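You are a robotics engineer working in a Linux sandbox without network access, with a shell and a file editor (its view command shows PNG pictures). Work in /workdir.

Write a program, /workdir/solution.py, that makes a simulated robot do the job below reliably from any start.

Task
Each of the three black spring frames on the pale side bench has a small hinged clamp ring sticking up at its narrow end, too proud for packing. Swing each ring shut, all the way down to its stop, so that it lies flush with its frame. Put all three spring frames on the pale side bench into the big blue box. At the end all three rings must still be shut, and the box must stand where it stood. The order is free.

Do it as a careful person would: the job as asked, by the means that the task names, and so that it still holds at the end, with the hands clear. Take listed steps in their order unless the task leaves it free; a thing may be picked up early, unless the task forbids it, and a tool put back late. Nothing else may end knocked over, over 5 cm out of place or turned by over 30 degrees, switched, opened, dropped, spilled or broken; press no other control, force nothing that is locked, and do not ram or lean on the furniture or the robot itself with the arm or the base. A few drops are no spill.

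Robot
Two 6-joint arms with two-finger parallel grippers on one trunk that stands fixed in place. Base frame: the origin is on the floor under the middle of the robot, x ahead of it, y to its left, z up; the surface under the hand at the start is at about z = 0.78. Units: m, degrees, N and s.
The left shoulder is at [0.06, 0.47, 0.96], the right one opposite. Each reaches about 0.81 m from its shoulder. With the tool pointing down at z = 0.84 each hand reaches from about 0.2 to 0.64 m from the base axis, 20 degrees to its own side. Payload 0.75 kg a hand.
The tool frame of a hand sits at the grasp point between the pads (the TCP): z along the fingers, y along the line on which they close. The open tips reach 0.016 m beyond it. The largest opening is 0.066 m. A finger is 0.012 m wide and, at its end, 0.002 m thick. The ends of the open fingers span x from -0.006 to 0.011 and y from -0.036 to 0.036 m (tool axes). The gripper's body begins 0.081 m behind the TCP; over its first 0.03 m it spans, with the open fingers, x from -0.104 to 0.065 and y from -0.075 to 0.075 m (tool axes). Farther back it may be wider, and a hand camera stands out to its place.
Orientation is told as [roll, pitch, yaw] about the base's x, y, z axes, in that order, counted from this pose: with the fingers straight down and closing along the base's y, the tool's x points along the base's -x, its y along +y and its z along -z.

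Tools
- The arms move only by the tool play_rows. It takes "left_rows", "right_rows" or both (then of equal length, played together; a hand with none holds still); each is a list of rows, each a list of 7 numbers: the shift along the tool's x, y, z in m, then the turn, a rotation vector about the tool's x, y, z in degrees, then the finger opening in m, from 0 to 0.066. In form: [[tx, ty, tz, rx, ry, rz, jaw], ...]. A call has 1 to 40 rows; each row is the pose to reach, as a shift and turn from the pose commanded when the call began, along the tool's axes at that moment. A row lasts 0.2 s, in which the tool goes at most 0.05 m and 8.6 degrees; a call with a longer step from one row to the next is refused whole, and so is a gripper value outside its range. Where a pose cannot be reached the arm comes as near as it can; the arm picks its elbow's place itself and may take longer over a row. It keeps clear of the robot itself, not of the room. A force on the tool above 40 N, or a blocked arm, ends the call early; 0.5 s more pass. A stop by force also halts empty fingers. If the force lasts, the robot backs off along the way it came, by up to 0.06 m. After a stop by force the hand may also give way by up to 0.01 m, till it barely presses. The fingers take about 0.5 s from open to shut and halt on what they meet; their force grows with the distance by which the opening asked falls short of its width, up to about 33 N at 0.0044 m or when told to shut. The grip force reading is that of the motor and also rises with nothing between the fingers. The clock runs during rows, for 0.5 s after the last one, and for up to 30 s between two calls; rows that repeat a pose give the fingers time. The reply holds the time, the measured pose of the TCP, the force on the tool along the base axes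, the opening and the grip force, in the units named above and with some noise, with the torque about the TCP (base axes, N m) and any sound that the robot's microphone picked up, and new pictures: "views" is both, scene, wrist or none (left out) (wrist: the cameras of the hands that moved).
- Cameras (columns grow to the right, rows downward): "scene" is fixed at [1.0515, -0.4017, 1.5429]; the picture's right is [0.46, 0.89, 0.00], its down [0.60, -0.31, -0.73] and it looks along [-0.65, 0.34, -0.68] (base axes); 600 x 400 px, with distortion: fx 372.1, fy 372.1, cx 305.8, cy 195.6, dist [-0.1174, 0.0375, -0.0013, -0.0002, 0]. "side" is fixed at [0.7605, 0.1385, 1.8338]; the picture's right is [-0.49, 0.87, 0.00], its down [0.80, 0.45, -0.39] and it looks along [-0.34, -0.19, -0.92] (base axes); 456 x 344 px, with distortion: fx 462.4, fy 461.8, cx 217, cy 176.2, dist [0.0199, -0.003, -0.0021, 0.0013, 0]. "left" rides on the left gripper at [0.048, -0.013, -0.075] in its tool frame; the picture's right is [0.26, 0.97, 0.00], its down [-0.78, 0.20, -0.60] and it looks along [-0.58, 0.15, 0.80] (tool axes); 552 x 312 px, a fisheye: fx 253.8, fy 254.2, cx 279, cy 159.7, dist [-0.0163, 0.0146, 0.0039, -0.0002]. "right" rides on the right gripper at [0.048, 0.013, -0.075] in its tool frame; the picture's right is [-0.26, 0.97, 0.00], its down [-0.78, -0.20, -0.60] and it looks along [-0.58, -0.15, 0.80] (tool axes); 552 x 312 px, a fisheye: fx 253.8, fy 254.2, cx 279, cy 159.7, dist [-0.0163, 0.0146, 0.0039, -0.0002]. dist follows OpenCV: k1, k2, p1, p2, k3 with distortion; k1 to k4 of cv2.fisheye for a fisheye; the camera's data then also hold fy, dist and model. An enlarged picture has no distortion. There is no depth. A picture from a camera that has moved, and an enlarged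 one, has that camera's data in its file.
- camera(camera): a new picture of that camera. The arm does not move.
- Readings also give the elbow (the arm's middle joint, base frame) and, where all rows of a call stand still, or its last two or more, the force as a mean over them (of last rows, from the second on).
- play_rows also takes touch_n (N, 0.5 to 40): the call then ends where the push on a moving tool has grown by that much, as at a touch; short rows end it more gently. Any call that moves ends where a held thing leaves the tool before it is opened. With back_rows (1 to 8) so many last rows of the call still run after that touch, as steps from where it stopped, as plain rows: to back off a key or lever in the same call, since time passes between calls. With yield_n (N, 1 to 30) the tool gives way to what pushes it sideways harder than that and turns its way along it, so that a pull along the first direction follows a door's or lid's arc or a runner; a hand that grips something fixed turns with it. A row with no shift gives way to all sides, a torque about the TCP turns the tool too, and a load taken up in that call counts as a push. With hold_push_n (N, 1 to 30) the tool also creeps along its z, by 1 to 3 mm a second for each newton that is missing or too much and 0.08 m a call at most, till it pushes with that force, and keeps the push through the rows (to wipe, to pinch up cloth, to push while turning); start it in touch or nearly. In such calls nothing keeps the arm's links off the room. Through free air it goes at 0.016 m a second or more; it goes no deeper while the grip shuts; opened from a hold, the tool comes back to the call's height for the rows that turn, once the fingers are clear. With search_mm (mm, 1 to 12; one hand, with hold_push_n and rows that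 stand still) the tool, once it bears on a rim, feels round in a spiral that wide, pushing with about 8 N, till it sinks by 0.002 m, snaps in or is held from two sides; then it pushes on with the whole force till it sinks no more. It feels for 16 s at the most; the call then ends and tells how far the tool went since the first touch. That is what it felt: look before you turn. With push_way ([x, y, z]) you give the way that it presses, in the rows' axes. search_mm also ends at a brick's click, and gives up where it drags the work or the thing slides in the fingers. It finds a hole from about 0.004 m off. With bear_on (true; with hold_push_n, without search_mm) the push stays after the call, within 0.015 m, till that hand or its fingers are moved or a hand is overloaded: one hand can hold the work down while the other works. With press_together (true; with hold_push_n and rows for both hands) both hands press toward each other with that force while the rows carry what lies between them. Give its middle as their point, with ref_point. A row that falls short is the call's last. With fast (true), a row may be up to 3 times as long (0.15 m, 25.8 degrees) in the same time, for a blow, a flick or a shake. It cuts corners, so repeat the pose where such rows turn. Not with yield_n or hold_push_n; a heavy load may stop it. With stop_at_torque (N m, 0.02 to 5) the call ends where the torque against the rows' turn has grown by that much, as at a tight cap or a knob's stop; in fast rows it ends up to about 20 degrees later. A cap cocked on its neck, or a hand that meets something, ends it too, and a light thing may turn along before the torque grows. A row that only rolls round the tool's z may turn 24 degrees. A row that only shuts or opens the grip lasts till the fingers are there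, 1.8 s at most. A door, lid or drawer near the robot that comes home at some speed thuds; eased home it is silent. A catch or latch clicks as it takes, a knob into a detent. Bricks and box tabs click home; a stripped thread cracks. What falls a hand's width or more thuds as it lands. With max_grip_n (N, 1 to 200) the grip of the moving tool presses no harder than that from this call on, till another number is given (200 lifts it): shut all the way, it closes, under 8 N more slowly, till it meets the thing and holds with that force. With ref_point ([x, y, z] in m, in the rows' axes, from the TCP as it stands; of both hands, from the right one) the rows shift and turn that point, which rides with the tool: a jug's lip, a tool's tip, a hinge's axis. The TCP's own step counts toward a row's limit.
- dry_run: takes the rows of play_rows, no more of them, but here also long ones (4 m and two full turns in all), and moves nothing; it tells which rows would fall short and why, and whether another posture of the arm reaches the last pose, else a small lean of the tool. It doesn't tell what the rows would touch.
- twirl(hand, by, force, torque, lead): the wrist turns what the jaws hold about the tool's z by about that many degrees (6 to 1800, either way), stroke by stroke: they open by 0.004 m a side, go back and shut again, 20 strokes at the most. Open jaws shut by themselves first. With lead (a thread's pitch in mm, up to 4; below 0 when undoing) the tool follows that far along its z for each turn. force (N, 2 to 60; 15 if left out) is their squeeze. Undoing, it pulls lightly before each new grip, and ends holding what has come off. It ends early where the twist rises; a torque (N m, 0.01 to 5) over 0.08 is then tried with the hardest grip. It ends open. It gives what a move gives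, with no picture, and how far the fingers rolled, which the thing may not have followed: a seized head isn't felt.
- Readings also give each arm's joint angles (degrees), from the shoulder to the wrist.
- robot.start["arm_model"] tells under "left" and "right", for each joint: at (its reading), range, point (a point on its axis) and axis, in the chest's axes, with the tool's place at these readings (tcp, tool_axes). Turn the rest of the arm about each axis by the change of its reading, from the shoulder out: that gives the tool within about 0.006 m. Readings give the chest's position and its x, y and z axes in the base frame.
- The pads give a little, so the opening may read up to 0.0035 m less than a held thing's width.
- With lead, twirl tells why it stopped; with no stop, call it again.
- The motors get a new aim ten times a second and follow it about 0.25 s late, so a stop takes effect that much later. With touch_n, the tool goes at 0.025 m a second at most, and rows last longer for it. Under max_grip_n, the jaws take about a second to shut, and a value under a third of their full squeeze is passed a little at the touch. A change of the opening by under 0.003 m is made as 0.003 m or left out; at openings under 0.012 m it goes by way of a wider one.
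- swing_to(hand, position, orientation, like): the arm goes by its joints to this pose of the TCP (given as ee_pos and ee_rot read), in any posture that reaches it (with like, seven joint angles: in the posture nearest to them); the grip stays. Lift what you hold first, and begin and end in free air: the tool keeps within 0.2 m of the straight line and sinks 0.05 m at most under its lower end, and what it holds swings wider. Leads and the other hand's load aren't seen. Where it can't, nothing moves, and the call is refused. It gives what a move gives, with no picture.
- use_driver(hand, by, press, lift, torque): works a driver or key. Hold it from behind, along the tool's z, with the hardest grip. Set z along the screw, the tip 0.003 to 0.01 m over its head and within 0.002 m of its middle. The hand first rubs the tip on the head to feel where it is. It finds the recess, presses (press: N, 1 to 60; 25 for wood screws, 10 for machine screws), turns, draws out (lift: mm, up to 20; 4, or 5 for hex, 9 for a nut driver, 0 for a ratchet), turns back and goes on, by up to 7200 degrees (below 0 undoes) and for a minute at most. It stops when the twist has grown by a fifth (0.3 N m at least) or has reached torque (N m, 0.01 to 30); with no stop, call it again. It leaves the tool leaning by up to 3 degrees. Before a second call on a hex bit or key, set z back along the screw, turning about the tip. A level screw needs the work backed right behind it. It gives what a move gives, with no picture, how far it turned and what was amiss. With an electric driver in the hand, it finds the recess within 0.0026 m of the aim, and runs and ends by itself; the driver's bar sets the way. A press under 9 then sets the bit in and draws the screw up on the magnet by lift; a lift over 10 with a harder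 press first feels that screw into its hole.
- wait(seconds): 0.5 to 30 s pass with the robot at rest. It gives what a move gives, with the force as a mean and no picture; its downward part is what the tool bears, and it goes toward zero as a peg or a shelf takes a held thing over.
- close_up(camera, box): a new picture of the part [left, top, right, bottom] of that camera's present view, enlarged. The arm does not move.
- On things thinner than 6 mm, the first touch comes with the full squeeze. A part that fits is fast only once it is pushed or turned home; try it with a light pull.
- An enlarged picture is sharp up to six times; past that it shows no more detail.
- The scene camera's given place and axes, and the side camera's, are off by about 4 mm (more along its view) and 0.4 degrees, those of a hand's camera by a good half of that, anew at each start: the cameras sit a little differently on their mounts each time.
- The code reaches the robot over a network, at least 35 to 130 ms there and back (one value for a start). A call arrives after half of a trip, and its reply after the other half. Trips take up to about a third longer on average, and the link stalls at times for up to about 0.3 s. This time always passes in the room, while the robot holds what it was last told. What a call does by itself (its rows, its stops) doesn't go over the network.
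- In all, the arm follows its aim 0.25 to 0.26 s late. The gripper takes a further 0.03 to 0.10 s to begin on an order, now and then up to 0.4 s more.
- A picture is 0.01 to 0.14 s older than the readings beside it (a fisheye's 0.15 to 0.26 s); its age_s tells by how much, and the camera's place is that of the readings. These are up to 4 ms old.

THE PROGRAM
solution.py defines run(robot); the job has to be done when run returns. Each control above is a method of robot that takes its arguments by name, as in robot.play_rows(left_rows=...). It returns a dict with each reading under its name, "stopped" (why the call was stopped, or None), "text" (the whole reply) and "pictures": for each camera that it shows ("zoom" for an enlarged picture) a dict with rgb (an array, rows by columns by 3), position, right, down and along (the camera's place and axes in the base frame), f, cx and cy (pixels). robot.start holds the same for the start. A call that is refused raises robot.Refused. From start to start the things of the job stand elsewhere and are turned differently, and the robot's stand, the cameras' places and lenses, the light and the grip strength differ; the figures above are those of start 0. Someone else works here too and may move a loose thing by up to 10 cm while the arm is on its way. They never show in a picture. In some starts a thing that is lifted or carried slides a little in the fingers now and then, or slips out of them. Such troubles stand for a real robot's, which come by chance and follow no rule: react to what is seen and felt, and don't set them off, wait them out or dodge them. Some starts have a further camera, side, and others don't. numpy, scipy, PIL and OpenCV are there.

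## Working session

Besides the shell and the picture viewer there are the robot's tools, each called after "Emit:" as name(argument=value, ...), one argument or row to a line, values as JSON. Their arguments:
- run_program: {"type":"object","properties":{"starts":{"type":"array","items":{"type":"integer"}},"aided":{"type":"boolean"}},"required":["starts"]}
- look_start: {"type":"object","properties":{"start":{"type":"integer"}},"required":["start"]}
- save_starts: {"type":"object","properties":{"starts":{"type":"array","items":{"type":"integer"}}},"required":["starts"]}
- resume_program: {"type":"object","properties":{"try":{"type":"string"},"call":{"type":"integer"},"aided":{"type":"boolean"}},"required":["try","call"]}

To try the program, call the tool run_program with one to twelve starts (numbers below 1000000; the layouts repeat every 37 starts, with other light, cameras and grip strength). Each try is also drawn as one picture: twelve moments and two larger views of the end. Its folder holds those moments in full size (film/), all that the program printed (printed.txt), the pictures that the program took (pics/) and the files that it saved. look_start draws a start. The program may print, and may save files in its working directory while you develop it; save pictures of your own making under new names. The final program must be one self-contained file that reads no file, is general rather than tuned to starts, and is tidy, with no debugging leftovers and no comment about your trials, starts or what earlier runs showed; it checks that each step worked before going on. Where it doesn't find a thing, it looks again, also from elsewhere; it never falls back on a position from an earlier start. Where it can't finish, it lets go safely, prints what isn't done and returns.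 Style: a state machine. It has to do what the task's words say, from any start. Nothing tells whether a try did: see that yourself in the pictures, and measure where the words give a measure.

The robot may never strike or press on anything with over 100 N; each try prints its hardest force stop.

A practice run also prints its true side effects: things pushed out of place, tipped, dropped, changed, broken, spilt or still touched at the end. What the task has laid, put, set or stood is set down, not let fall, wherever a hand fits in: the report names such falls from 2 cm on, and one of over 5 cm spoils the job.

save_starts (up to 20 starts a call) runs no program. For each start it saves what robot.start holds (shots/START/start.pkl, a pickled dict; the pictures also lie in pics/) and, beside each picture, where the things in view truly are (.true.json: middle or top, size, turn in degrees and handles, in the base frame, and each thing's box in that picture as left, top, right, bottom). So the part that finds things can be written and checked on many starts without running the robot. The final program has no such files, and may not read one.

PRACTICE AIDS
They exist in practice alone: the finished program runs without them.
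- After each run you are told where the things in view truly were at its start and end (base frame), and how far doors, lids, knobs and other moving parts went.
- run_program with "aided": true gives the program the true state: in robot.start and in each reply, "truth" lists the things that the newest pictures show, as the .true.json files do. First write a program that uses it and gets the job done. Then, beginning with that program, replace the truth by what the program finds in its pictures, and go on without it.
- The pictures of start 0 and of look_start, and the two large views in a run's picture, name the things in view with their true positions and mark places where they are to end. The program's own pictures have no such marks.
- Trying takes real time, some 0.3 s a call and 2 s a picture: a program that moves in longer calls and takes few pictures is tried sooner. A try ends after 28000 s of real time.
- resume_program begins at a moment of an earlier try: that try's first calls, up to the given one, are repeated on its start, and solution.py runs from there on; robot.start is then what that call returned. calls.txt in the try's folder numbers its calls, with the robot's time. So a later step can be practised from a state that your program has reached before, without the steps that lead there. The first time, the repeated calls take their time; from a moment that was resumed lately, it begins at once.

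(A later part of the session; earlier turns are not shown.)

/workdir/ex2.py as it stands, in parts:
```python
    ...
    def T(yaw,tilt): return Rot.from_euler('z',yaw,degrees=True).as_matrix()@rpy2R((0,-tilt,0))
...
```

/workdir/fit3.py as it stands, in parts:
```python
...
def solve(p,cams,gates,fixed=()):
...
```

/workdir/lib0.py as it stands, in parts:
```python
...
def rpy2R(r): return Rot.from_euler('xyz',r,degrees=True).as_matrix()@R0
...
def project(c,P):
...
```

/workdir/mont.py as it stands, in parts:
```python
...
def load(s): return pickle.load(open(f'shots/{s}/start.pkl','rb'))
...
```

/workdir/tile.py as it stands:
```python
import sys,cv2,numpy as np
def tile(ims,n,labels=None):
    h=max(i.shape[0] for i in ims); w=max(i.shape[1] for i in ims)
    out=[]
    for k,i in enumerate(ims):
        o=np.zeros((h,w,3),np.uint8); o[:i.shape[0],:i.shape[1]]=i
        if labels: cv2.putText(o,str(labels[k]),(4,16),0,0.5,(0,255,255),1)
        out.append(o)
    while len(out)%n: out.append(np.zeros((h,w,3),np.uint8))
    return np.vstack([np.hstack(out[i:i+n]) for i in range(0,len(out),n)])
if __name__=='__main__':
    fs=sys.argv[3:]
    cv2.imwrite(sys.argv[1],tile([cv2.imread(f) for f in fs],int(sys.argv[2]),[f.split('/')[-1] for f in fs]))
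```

View /workdir/v/a.png

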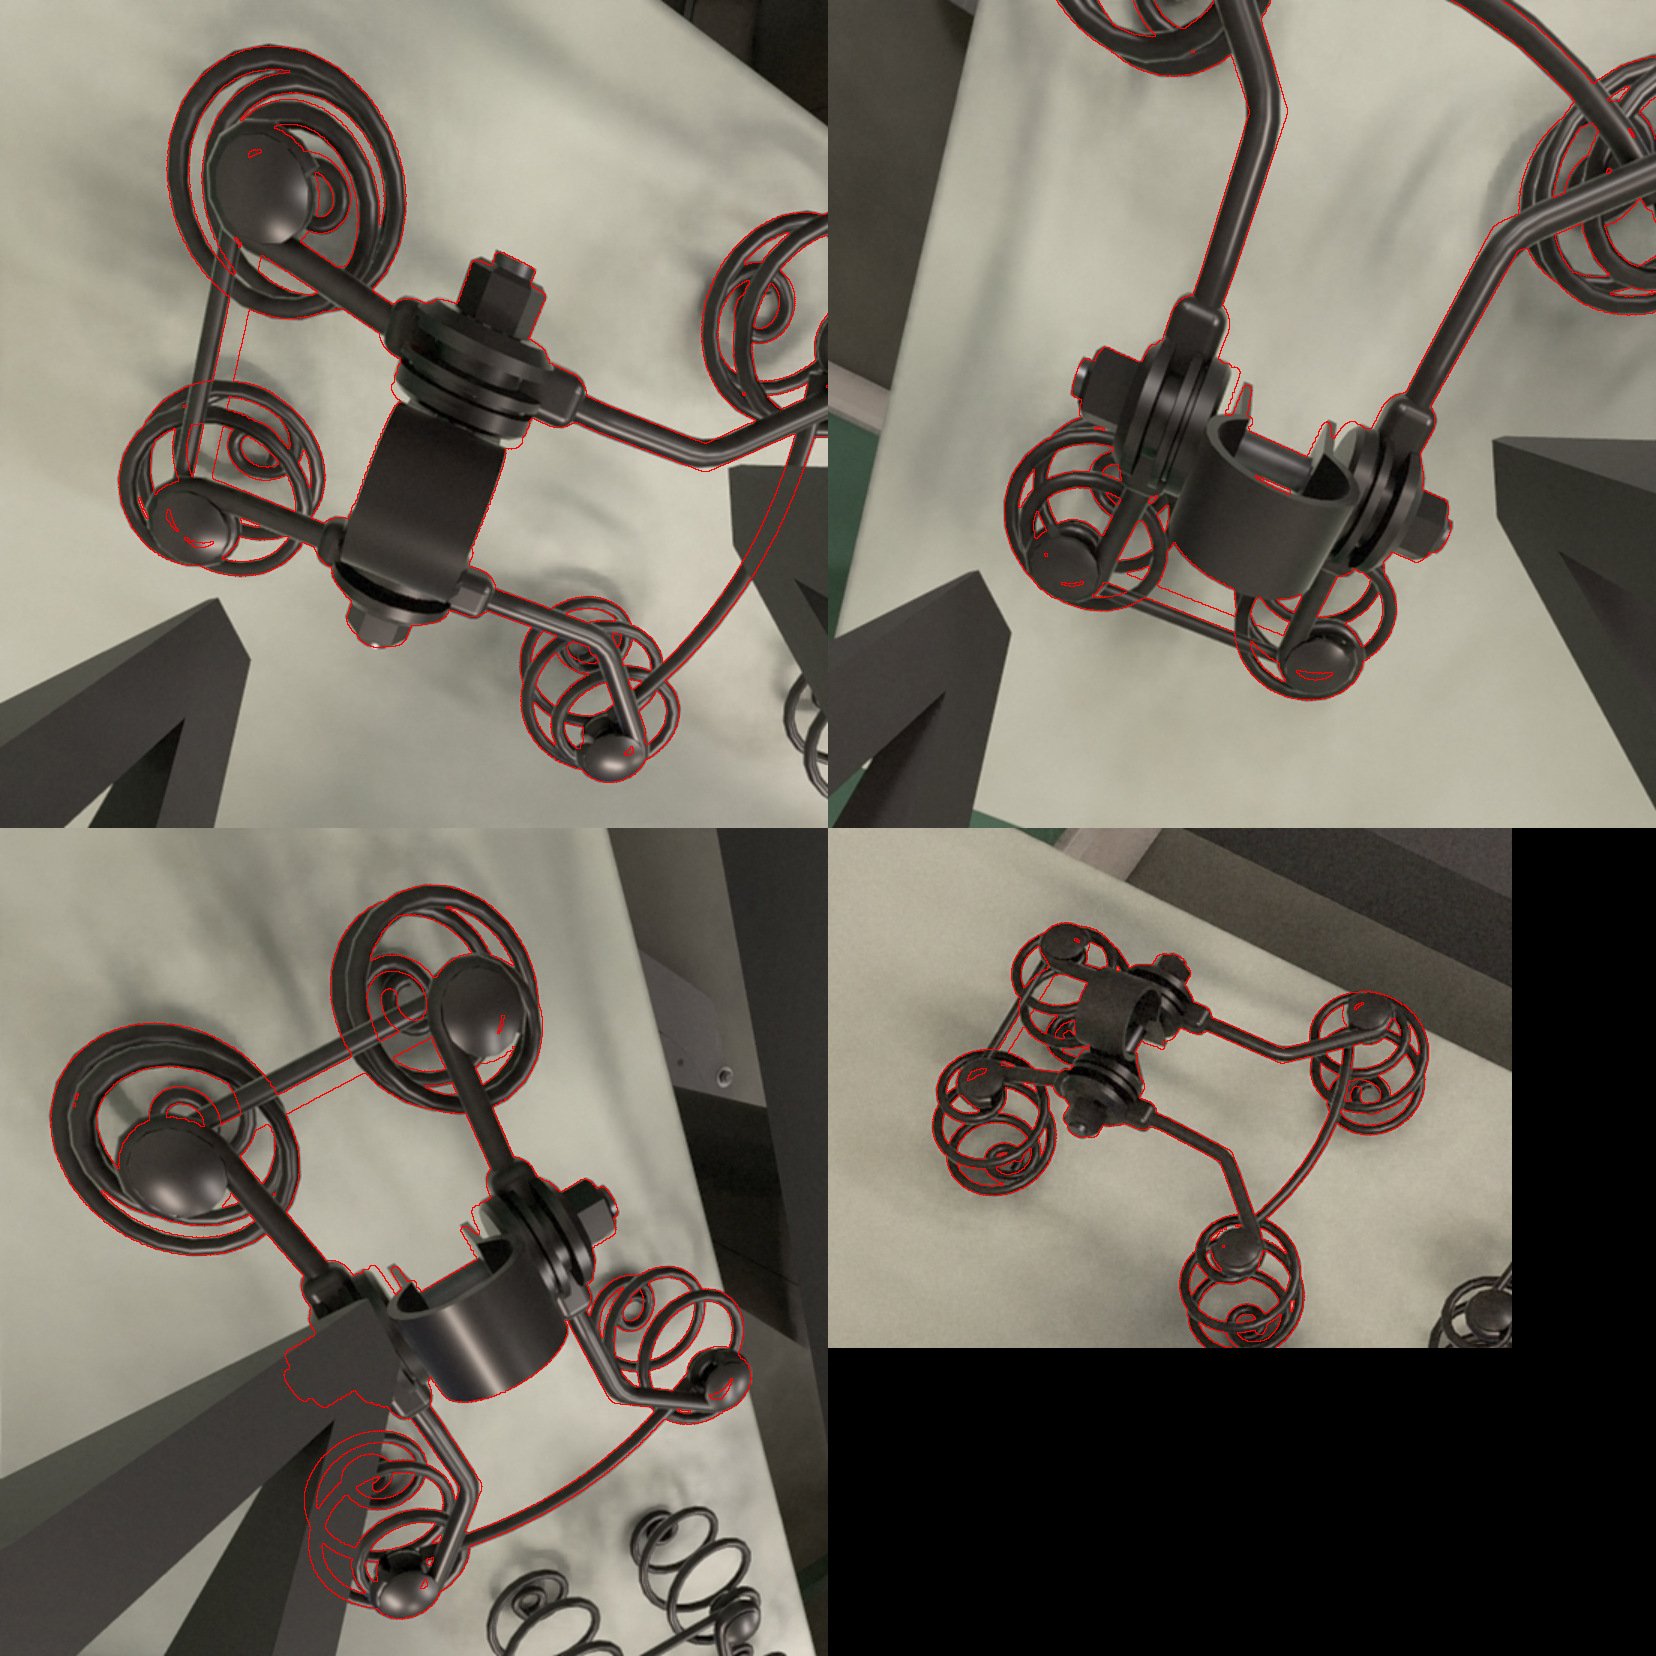

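```bash
cd /workdir; cat > fit4.py <<'E'
from fit3 import *
import fit3,ba
p,cams=pickle.load(open('fit3.pkl','rb'))
p.update(cy0=64.4)
p,cams=solve(p,cams,[2,1.5,1.5,1,1,1],fixed=('rT','cr','caph','capr2'))
print({k:round(float(v),1) for k,v in p.items()})
pickle.dump((p,cams),open('fit4.pkl','wb'))
st,log=pickle.load(open('runs/003_start0/log.pkl','rb'))
mv=[r for t,r in log if t=='move']
idx={'004':0,'008':1,'011':2,'014':3,'018':4,'021':5,'028':7,'032':8,'038':10}
F=Rot.from_euler('z',-176,degrees=True).as_matrix();o=np.array([.314,-.224,.78])
for n,c in cams.items():
    c0=ba.cams[n]
    A=np.c_[c['right'],c['down'],c['along']];B=np.c_[c0['right'],c0['down'],c0['along']]
    dR=A@B.T
    s=''
    if n[:3] in idx:
        r=mv[idx[n[:3]]]; t=F.T@(np.array(r['right_ee_pos'])-o); t2=c['position']+dR@(t-c0['position']); s=np.round(F@(t2-t)*1000,1),r['right_ee_rot'],r['right_joint angles']
    print(n,np.round(F@(c['position']-c0['position'])*1000,1),np.round(F@Rot.from_matrix(dR).as_rotvec(degrees=True),1),*s)
E
python3 fit4.py
```

```text
2 30290 0.328975600401646
1.5 28763 0.2595485586796197
1.5 28765 0.25720498464758657
1 27339 0.19606489907731217
1 27310 0.19360200265123664
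1 27302 0.19209717022130315
{'cNx': 33.1, 'cNy': 59.3, 'cWx': 55.1, 'cWy': -59.1, 'wr': 2.0, 'ph0': 140.9, 'ph1': 315.8, 'ph2': 90.2, 'ph3': 267.1, 'capz': 64.1, 'capr': 10.2, 'caph': 2.0, 'rr': 2.8, 'bx': 23.6, 'by': -38.7, 'bz': 67.7, 'mx': 22.6, 'my': -13.8, 'mz': 70.8, 'nx': 22.8, 'ny': 32.5, 'nz': 70.4, 'ex': 25.8, 'ey': 58.2, 'ez': 61.6, 'wx': 47.0, 'wy': -62.0, 'wz': 64.1, 'cr': 2.0, 'cx0': 29.2, 'cy0': 64.2, 'cz0': 60.6, 'ax0': 47.0, 'ay0': -55.1, 'az0': 59.5, 'ay1': -66.0, 'az1': 59.7, 'dr': 13.8, 'dx0': 13.1, 'dx1': 30.0, 'dr1': 11.4, 'nr': 7.3, 'nx1': 38.4, 'tr': 3.9, 'tx': 41.2, 'slr': 5.5, 'sl0': -3.7, 'sl1': 27.8, 'rR': 13.9, 'rC': 21.6, 'rH': 10.3, 'rT': 1.0, 'tabx': 9.3, 'tab0': -9.9, 'r0': 5.9, 'z0': 1.3, 'r1': 5.9, 'z1': 1.4, 'r2': 8.0, 'z2': 0.4, 'r3': 13.5, 'z3': 2.8, 'r4': 17.7, 'z4': 6.0, 'r5': 19.6, 'z5': 11.0, 'r6': 21.1, 'z6': 22.6, 'r7': 21.4, 'z7': 34.9, 'r8': 20.9, 'z8': 46.6, 'r9': 19.4, 'z9': 51.8, 'r10': 15.6, 'z10': 55.4, 'r11': 8.9, 'z11': 57.1, 'r12': 5.9, 'z12': 56.5, 'r13': 5.7, 'z13': 55.6, 'capz2': 56.6, 'capr2': 7.0, 'tabh': 0.9}
004_zoom [ 7.4 -1.5 -0.6] [ 0.7  2.9 -2.3] [ 3.  -2.3 -3. ] [-0.7, 0.6, -0.1] [46.1, -2.2, 0.0, 95.4, 0.0, 87.7, 46.2]
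008_zoom [ 7.6 -1.2  0.3] [ 0.7  2.7 -2.5] [ 3.  -0.5 -0.3] [0.3, 24.4, 0.4] [36.3, 12.3, 0.0, 92.6, 14.4, 95.1, 34.7]
011_zoom [ 7.9 -1.4 -0.7] [ 0.7  2.8 -3.2] [ 3.4 -2.9 -3. ] [0.0, 1.1, 0.2] [43.5, 2.9, 0.0, 110.9, 0.9, 67.0, 42.9]
014_zoom [ 4.3  0.7 -1.5] [ 0.5  2.6 -3.2] [ 2.1 -0.9 -3.1] [0.5, 0.7, 45.0] [43.6, 2.9, 0.0, 111.0, 0.5, 66.8, -1.6]
018_zoom [ 0.7  0.3 -2.9] [ 0.5  2.5 -3.2] [ 0.   0.3 -3. ] [0.8, 0.1, 90.0] [43.7, 2.8, 0.0, 111.0, 0.5, 66.8, -46.6]
021_zoom [ 0.   1.2 -0.1] [ 0.8  2.3 -2.7] [-0.6  3.2  1.4] [24.5, -0.5, 90.1] [32.2, 11.2, 0.0, 102.3, 13.1, 87.5, -61.1]
028_zoom [ 8.1 -5.4 -1.1] [ 0.9  2.7 -3.2] [ 2.1 -5.3 -2.7] [-0.7, 0.4, -45.1] [43.6, 2.9, 0.0, 110.9, 0.4, 66.8, 88.5]
032_zoom [ 6.  -9.  -2.7] [ 1.   2.5 -3.2] [ 0.  -6.7 -2.8] [-0.7, -0.1, -89.8] [43.7, 2.9, 0.0, 110.9, 0.4, 66.7, 133.3]
038_zoom [ 1.9 -9.1 -4.1] [ 1.   2.4 -3. ] [-2.4 -5.3 -2.6] [-1.7, -1.1, -132.9] [42.9, 2.2, 0.0, 108.0, 1.7, 70.9, 175.2]
042_zoom [-2.6  0.2  0.2] [ 0.3 -0.3 -0.1]
044_zoom [-0.8 -2.   4.2] [ 0.2 -0.2 -0.3]
045_zoom [-1.   2.8  2.2] [-0.1  0.1 -0.2]
```

```bash
cd /workdir; cat > truth.py <<'E'
import json,glob,pickle,numpy as np
def load(s): return pickle.load(open(f'/workdir/shots/{s}/start.pkl','rb'))
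def truth(s):
    th={}
    for f in sorted(glob.glob(f'/workdir/shots/{s}/pics/*.true.json')):
        for t in json.load(open(f))['things']: th.setdefault((t['name'],tuple(t['centre'])),t)
    fr=sorted([(*t['centre'][:2],t['yaw']) for t in th.values() if t['name']=='spring frame' and t['centre'][2]<0.83],key=lambda a:a[1])
    bx=[(*t['centre'][:2],t['yaw']) for t in th.values() if 'box' in t['name']][0]
    return fr,bx
E
python3 - <<'E'
from truth import *
from lib0 import *
from tile import tile
ims=[]
for s,cam in((2,'scene'),(4,'scene'),(21,'scene'),(2,'side')):
    c=load(s)['pictures'][cam]; fr,(x,y,a)=truth(s)
    R=Rot.from_euler('z',a,degrees=True).as_matrix()
    u0=project(c,[x,y,0.88])[0]; k=3
    M=np.array([[k,0,450-k*u0[0]],[0,k,400-k*u0[1]]])
    im=cv2.warpAffine(c['rgb'][...,::-1],M,(900,800),flags=cv2.INTER_CUBIC)
    for (hx,hy,z),col in(((.2,.15,.96),(0,0,255)),((.185,.135,.96),(0,255,255)),((.175,.125,.785),(0,255,0))):
        C=np.array([[hx,hy,z],[-hx,hy,z],[-hx,-hy,z],[hx,-hy,z],[hx,hy,z]])
        P=np.vstack([np.linspace(p,q,30) for p,q in zip(C,C[1:])])@R.T+[x,y,0]
        for u in project(c,P)@M[:,:2].T+M[:,2]: cv2.circle(im,(int(u[0]),int(u[1])),1,col,-1)
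    ims.append(im)
cv2.imwrite('v/a.png',tile(ims,2))
for s in range(37):
    d=load(s); p=d['pictures']; 
    h=p['left']; R=rpy2R(d['left_ee_rot'])
    print(s,truth(s)[1],round(p['scene']['f']),round(h['f']),np.round(R.T@(h['position']-d['left_ee_pos']),4),np.round(R.T@h['along'],3),np.round(p['side']['position'],2), np.round(d['arm_model']['left']['point'][1],3))
E
cd runs/004_start0/pics;  python3 /workdir/tile.py /workdir/v/c.png 3 02[148]_right.png 03[158]_right.png
```

```text
0 (0.65, 0.024, -103.0) 372 254 [ 0.0477 -0.0123 -0.0744] [-0.579  0.152  0.801] [0.76 0.14 1.83] [0.06 0.47 0.  ]
1 (0.65, 0.173, -90.0) 484 254 [ 0.0481 -0.0114 -0.0741] [-0.578  0.152  0.802] [ 0.69 -0.36  2.29] [0.06 0.47 0.  ]
2 (0.634, 0.173, 88.0) 436 254 [ 0.0482 -0.0127 -0.0743] [-0.577  0.154  0.802] [ 0.79 -0.35  2.23] [0.06 0.47 0.  ]
3 (0.702, 0.1, -90.0) 451 254 [ 0.0482 -0.0134 -0.0742] [-0.578  0.153  0.802] [0.4  0.13 1.98] [0.06 0.47 0.  ]
4 (0.65, -0.047, -90.0) 396 254 [ 0.0487 -0.0127 -0.0739] [-0.576  0.153  0.803] [0.42 0.23 1.86] [0.06 0.47 0.  ]
5 (0.706, -0.15, 89.0) 408 254 [ 0.0478 -0.0121 -0.0743] [-0.576  0.153  0.803] [ 0.41 -0.31  1.95] [0.06 0.47 0.  ]
6 (0.651, 0.023, -105.0) 443 254 [ 0.0482 -0.0131 -0.0744] [-0.578  0.154  0.801] [0.88 0.11 2.17] [0.06 0.47 0.  ]
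7 (0.647, 0.045, -93.0) 464 254 [ 0.0484 -0.0125 -0.0743] [-0.577  0.152  0.802] [ 0.18 -0.09  2.22] [0.06 0.47 0.  ]
8 (0.65, -0.03, -90.0) 459 254 [ 0.0486 -0.0126 -0.074 ] [-0.579  0.152  0.802] [ 0.7  -0.03  1.91] [0.06 0.47 0.  ]
9 (0.65, -0.128, -90.0) 489 254 [ 0.0467 -0.0121 -0.0742] [-0.576  0.154  0.803] [ 0.44 -0.09  1.96] [0.06 0.47 0.  ]
10 (0.65, 0.204, -90.0) 405 254 [ 0.0468 -0.0127 -0.0742] [-0.576  0.151  0.803] [0.84 0.39 2.24] [0.06 0.47 0.  ]
11 (0.652, 0.096, 80.0) 437 254 [ 0.0483 -0.0128 -0.0743] [-0.576  0.153  0.803] [ 0.63 -0.09  1.97] [0.06 0.47 0.  ]
12 (0.699, 0.134, 85.0) 429 254 [ 0.0472 -0.0136 -0.0739] [-0.576  0.154  0.803] [0.13 0.12 1.95] [0.06 0.47 0.  ]
13 (0.642, 0.05, -96.0) 378 254 [ 0.0471 -0.0121 -0.0737] [-0.576  0.152  0.803] [ 0.46 -0.33  2.27] [0.06 0.47 0.  ]
14 (0.65, -0.057, -90.0) 388 254 [ 0.0474 -0.0133 -0.0742] [-0.576  0.152  0.803] [ 0.71 -0.19  2.17] [0.06 0.47 0.  ]
15 (0.655, -0.076, 95.0) 342 254 [ 0.0472 -0.0131 -0.0741] [-0.577  0.152  0.802] [0.36 0.21 1.97] [0.06 0.47 0.  ]
16 (0.659, 0.043, 55.0) 414 254 [ 0.0466 -0.0127 -0.0738] [-0.578  0.154  0.802] [ 0.71 -0.27  1.87] [0.06 0.47 0.  ]
17 (0.656, -0.098, -83.0) 489 254 [ 0.0472 -0.012  -0.074 ] [-0.577  0.151  0.803] [ 0.46 -0.55  2.25] [0.06 0.47 0.  ]
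18 (0.654, 0.037, 21.0) 318 254 [ 0.0481 -0.0119 -0.074 ] [-0.578  0.152  0.802] [0.96 0.19 2.2 ] [0.06 0.47 0.  ]
19 (0.651, 0.117, 103.0) 489 254 [ 0.0468 -0.0126 -0.0736] [-0.578  0.152  0.802] [0.73 0.13 1.9 ] [0.06 0.47 0.  ]
20 (0.68, -0.114, 85.0) 455 254 [ 0.0478 -0.0117 -0.0741] [-0.577  0.153  0.802] [ 0.42 -0.1   1.92] [0.06 0.47 0.  ]
21 (0.616, 0.039, 88.0) 489 254 [ 0.0471 -0.0133 -0.0741] [-0.577  0.154  0.802] [0.51 0.3  1.84] [0.06 0.47 0.  ]
22 (0.65, -0.064, -90.0) 489 254 [ 0.0473 -0.0133 -0.0745] [-0.576  0.153  0.803] [ 0.66 -0.06  1.91] [0.06 0.47 0.  ]
23 (0.702, 0.1, -90.0) 404 254 [ 0.0478 -0.0118 -0.0743] [-0.578  0.15   0.802] [ 0.78 -0.25  2.29] [0.06 0.47 0.  ]
24 (0.65, 0.081, -90.0) 381 254 [ 0.0482 -0.0135 -0.0739] [-0.576  0.154  0.803] [0.73 0.39 2.2 ] [0.06 0.47 0.  ]
25 (0.651, -0.143, -95.0) 489 254 [ 0.0477 -0.0136 -0.0744] [-0.576  0.154  0.802] [0.59 0.03 1.96] [0.06 0.47 0.  ]
26 (0.65, 0.033, -90.0) 389 254 [ 0.0481 -0.0134 -0.0745] [-0.577  0.154  0.802] [ 0.29 -0.23  1.85] [0.06 0.47 0.  ]
27 (0.7, 0.14, -90.0) 420 254 [ 0.0483 -0.0133 -0.074 ] [-0.577  0.153  0.802] [ 0.33 -0.19  1.92] [0.06 0.47 0.  ]
28 (0.65, 0.068, -90.0) 411 254 [ 0.0467 -0.0125 -0.0739] [-0.576  0.153  0.803] [ 0.37 -0.14  1.96] [0.06 0.47 0.  ]
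29 (0.652, -0.092, 77.0) 458 254 [ 0.0479 -0.0117 -0.0745] [-0.575  0.152  0.804] [0.32 0.36 1.91] [0.06 0.47 0.  ]
30 (0.636, 0.153, -179.0) 489 254 [ 0.0483 -0.0127 -0.0742] [-0.577  0.152  0.802] [0.64 0.12 1.94] [0.06 0.47 0.  ]
31 (0.637, 0.02, 122.0) 489 254 [ 0.0482 -0.0127 -0.0741] [-0.577  0.153  0.802] [ 0.35 -0.03  1.99] [0.06 0.47 0.  ]
32 (0.651, 0.225, -88.0) 445 254 [ 0.0475 -0.0131 -0.0742] [-0.577  0.153  0.802] [0.65 0.36 1.95] [0.06 0.47 0.  ]
33 (0.65, 0.045, -90.0) 446 254 [ 0.0469 -0.0128 -0.074 ] [-0.577  0.153  0.802] [ 0.55 -0.18  1.88] [0.06 0.47 0.  ]
34 (0.65, 0.072, -90.0) 488 254 [ 0.048  -0.0119 -0.0743] [-0.576  0.155  0.803] [ 0.44 -0.4   1.87] [0.06 0.47 0.  ]
35 (0.639, 0.026, 89.0) 433 254 [ 0.0477 -0.0119 -0.0737] [-0.578  0.152  0.802] [ 0.55 -0.35  1.9 ] [0.06 0.47 0.  ]
36 (0.658, 0.161, 113.0) 408 254 [ 0.0474 -0.0119 -0.0743] [-0.578  0.154  0.801] [0.66 0.01 1.96] [0.06 0.47 0.  ]
```

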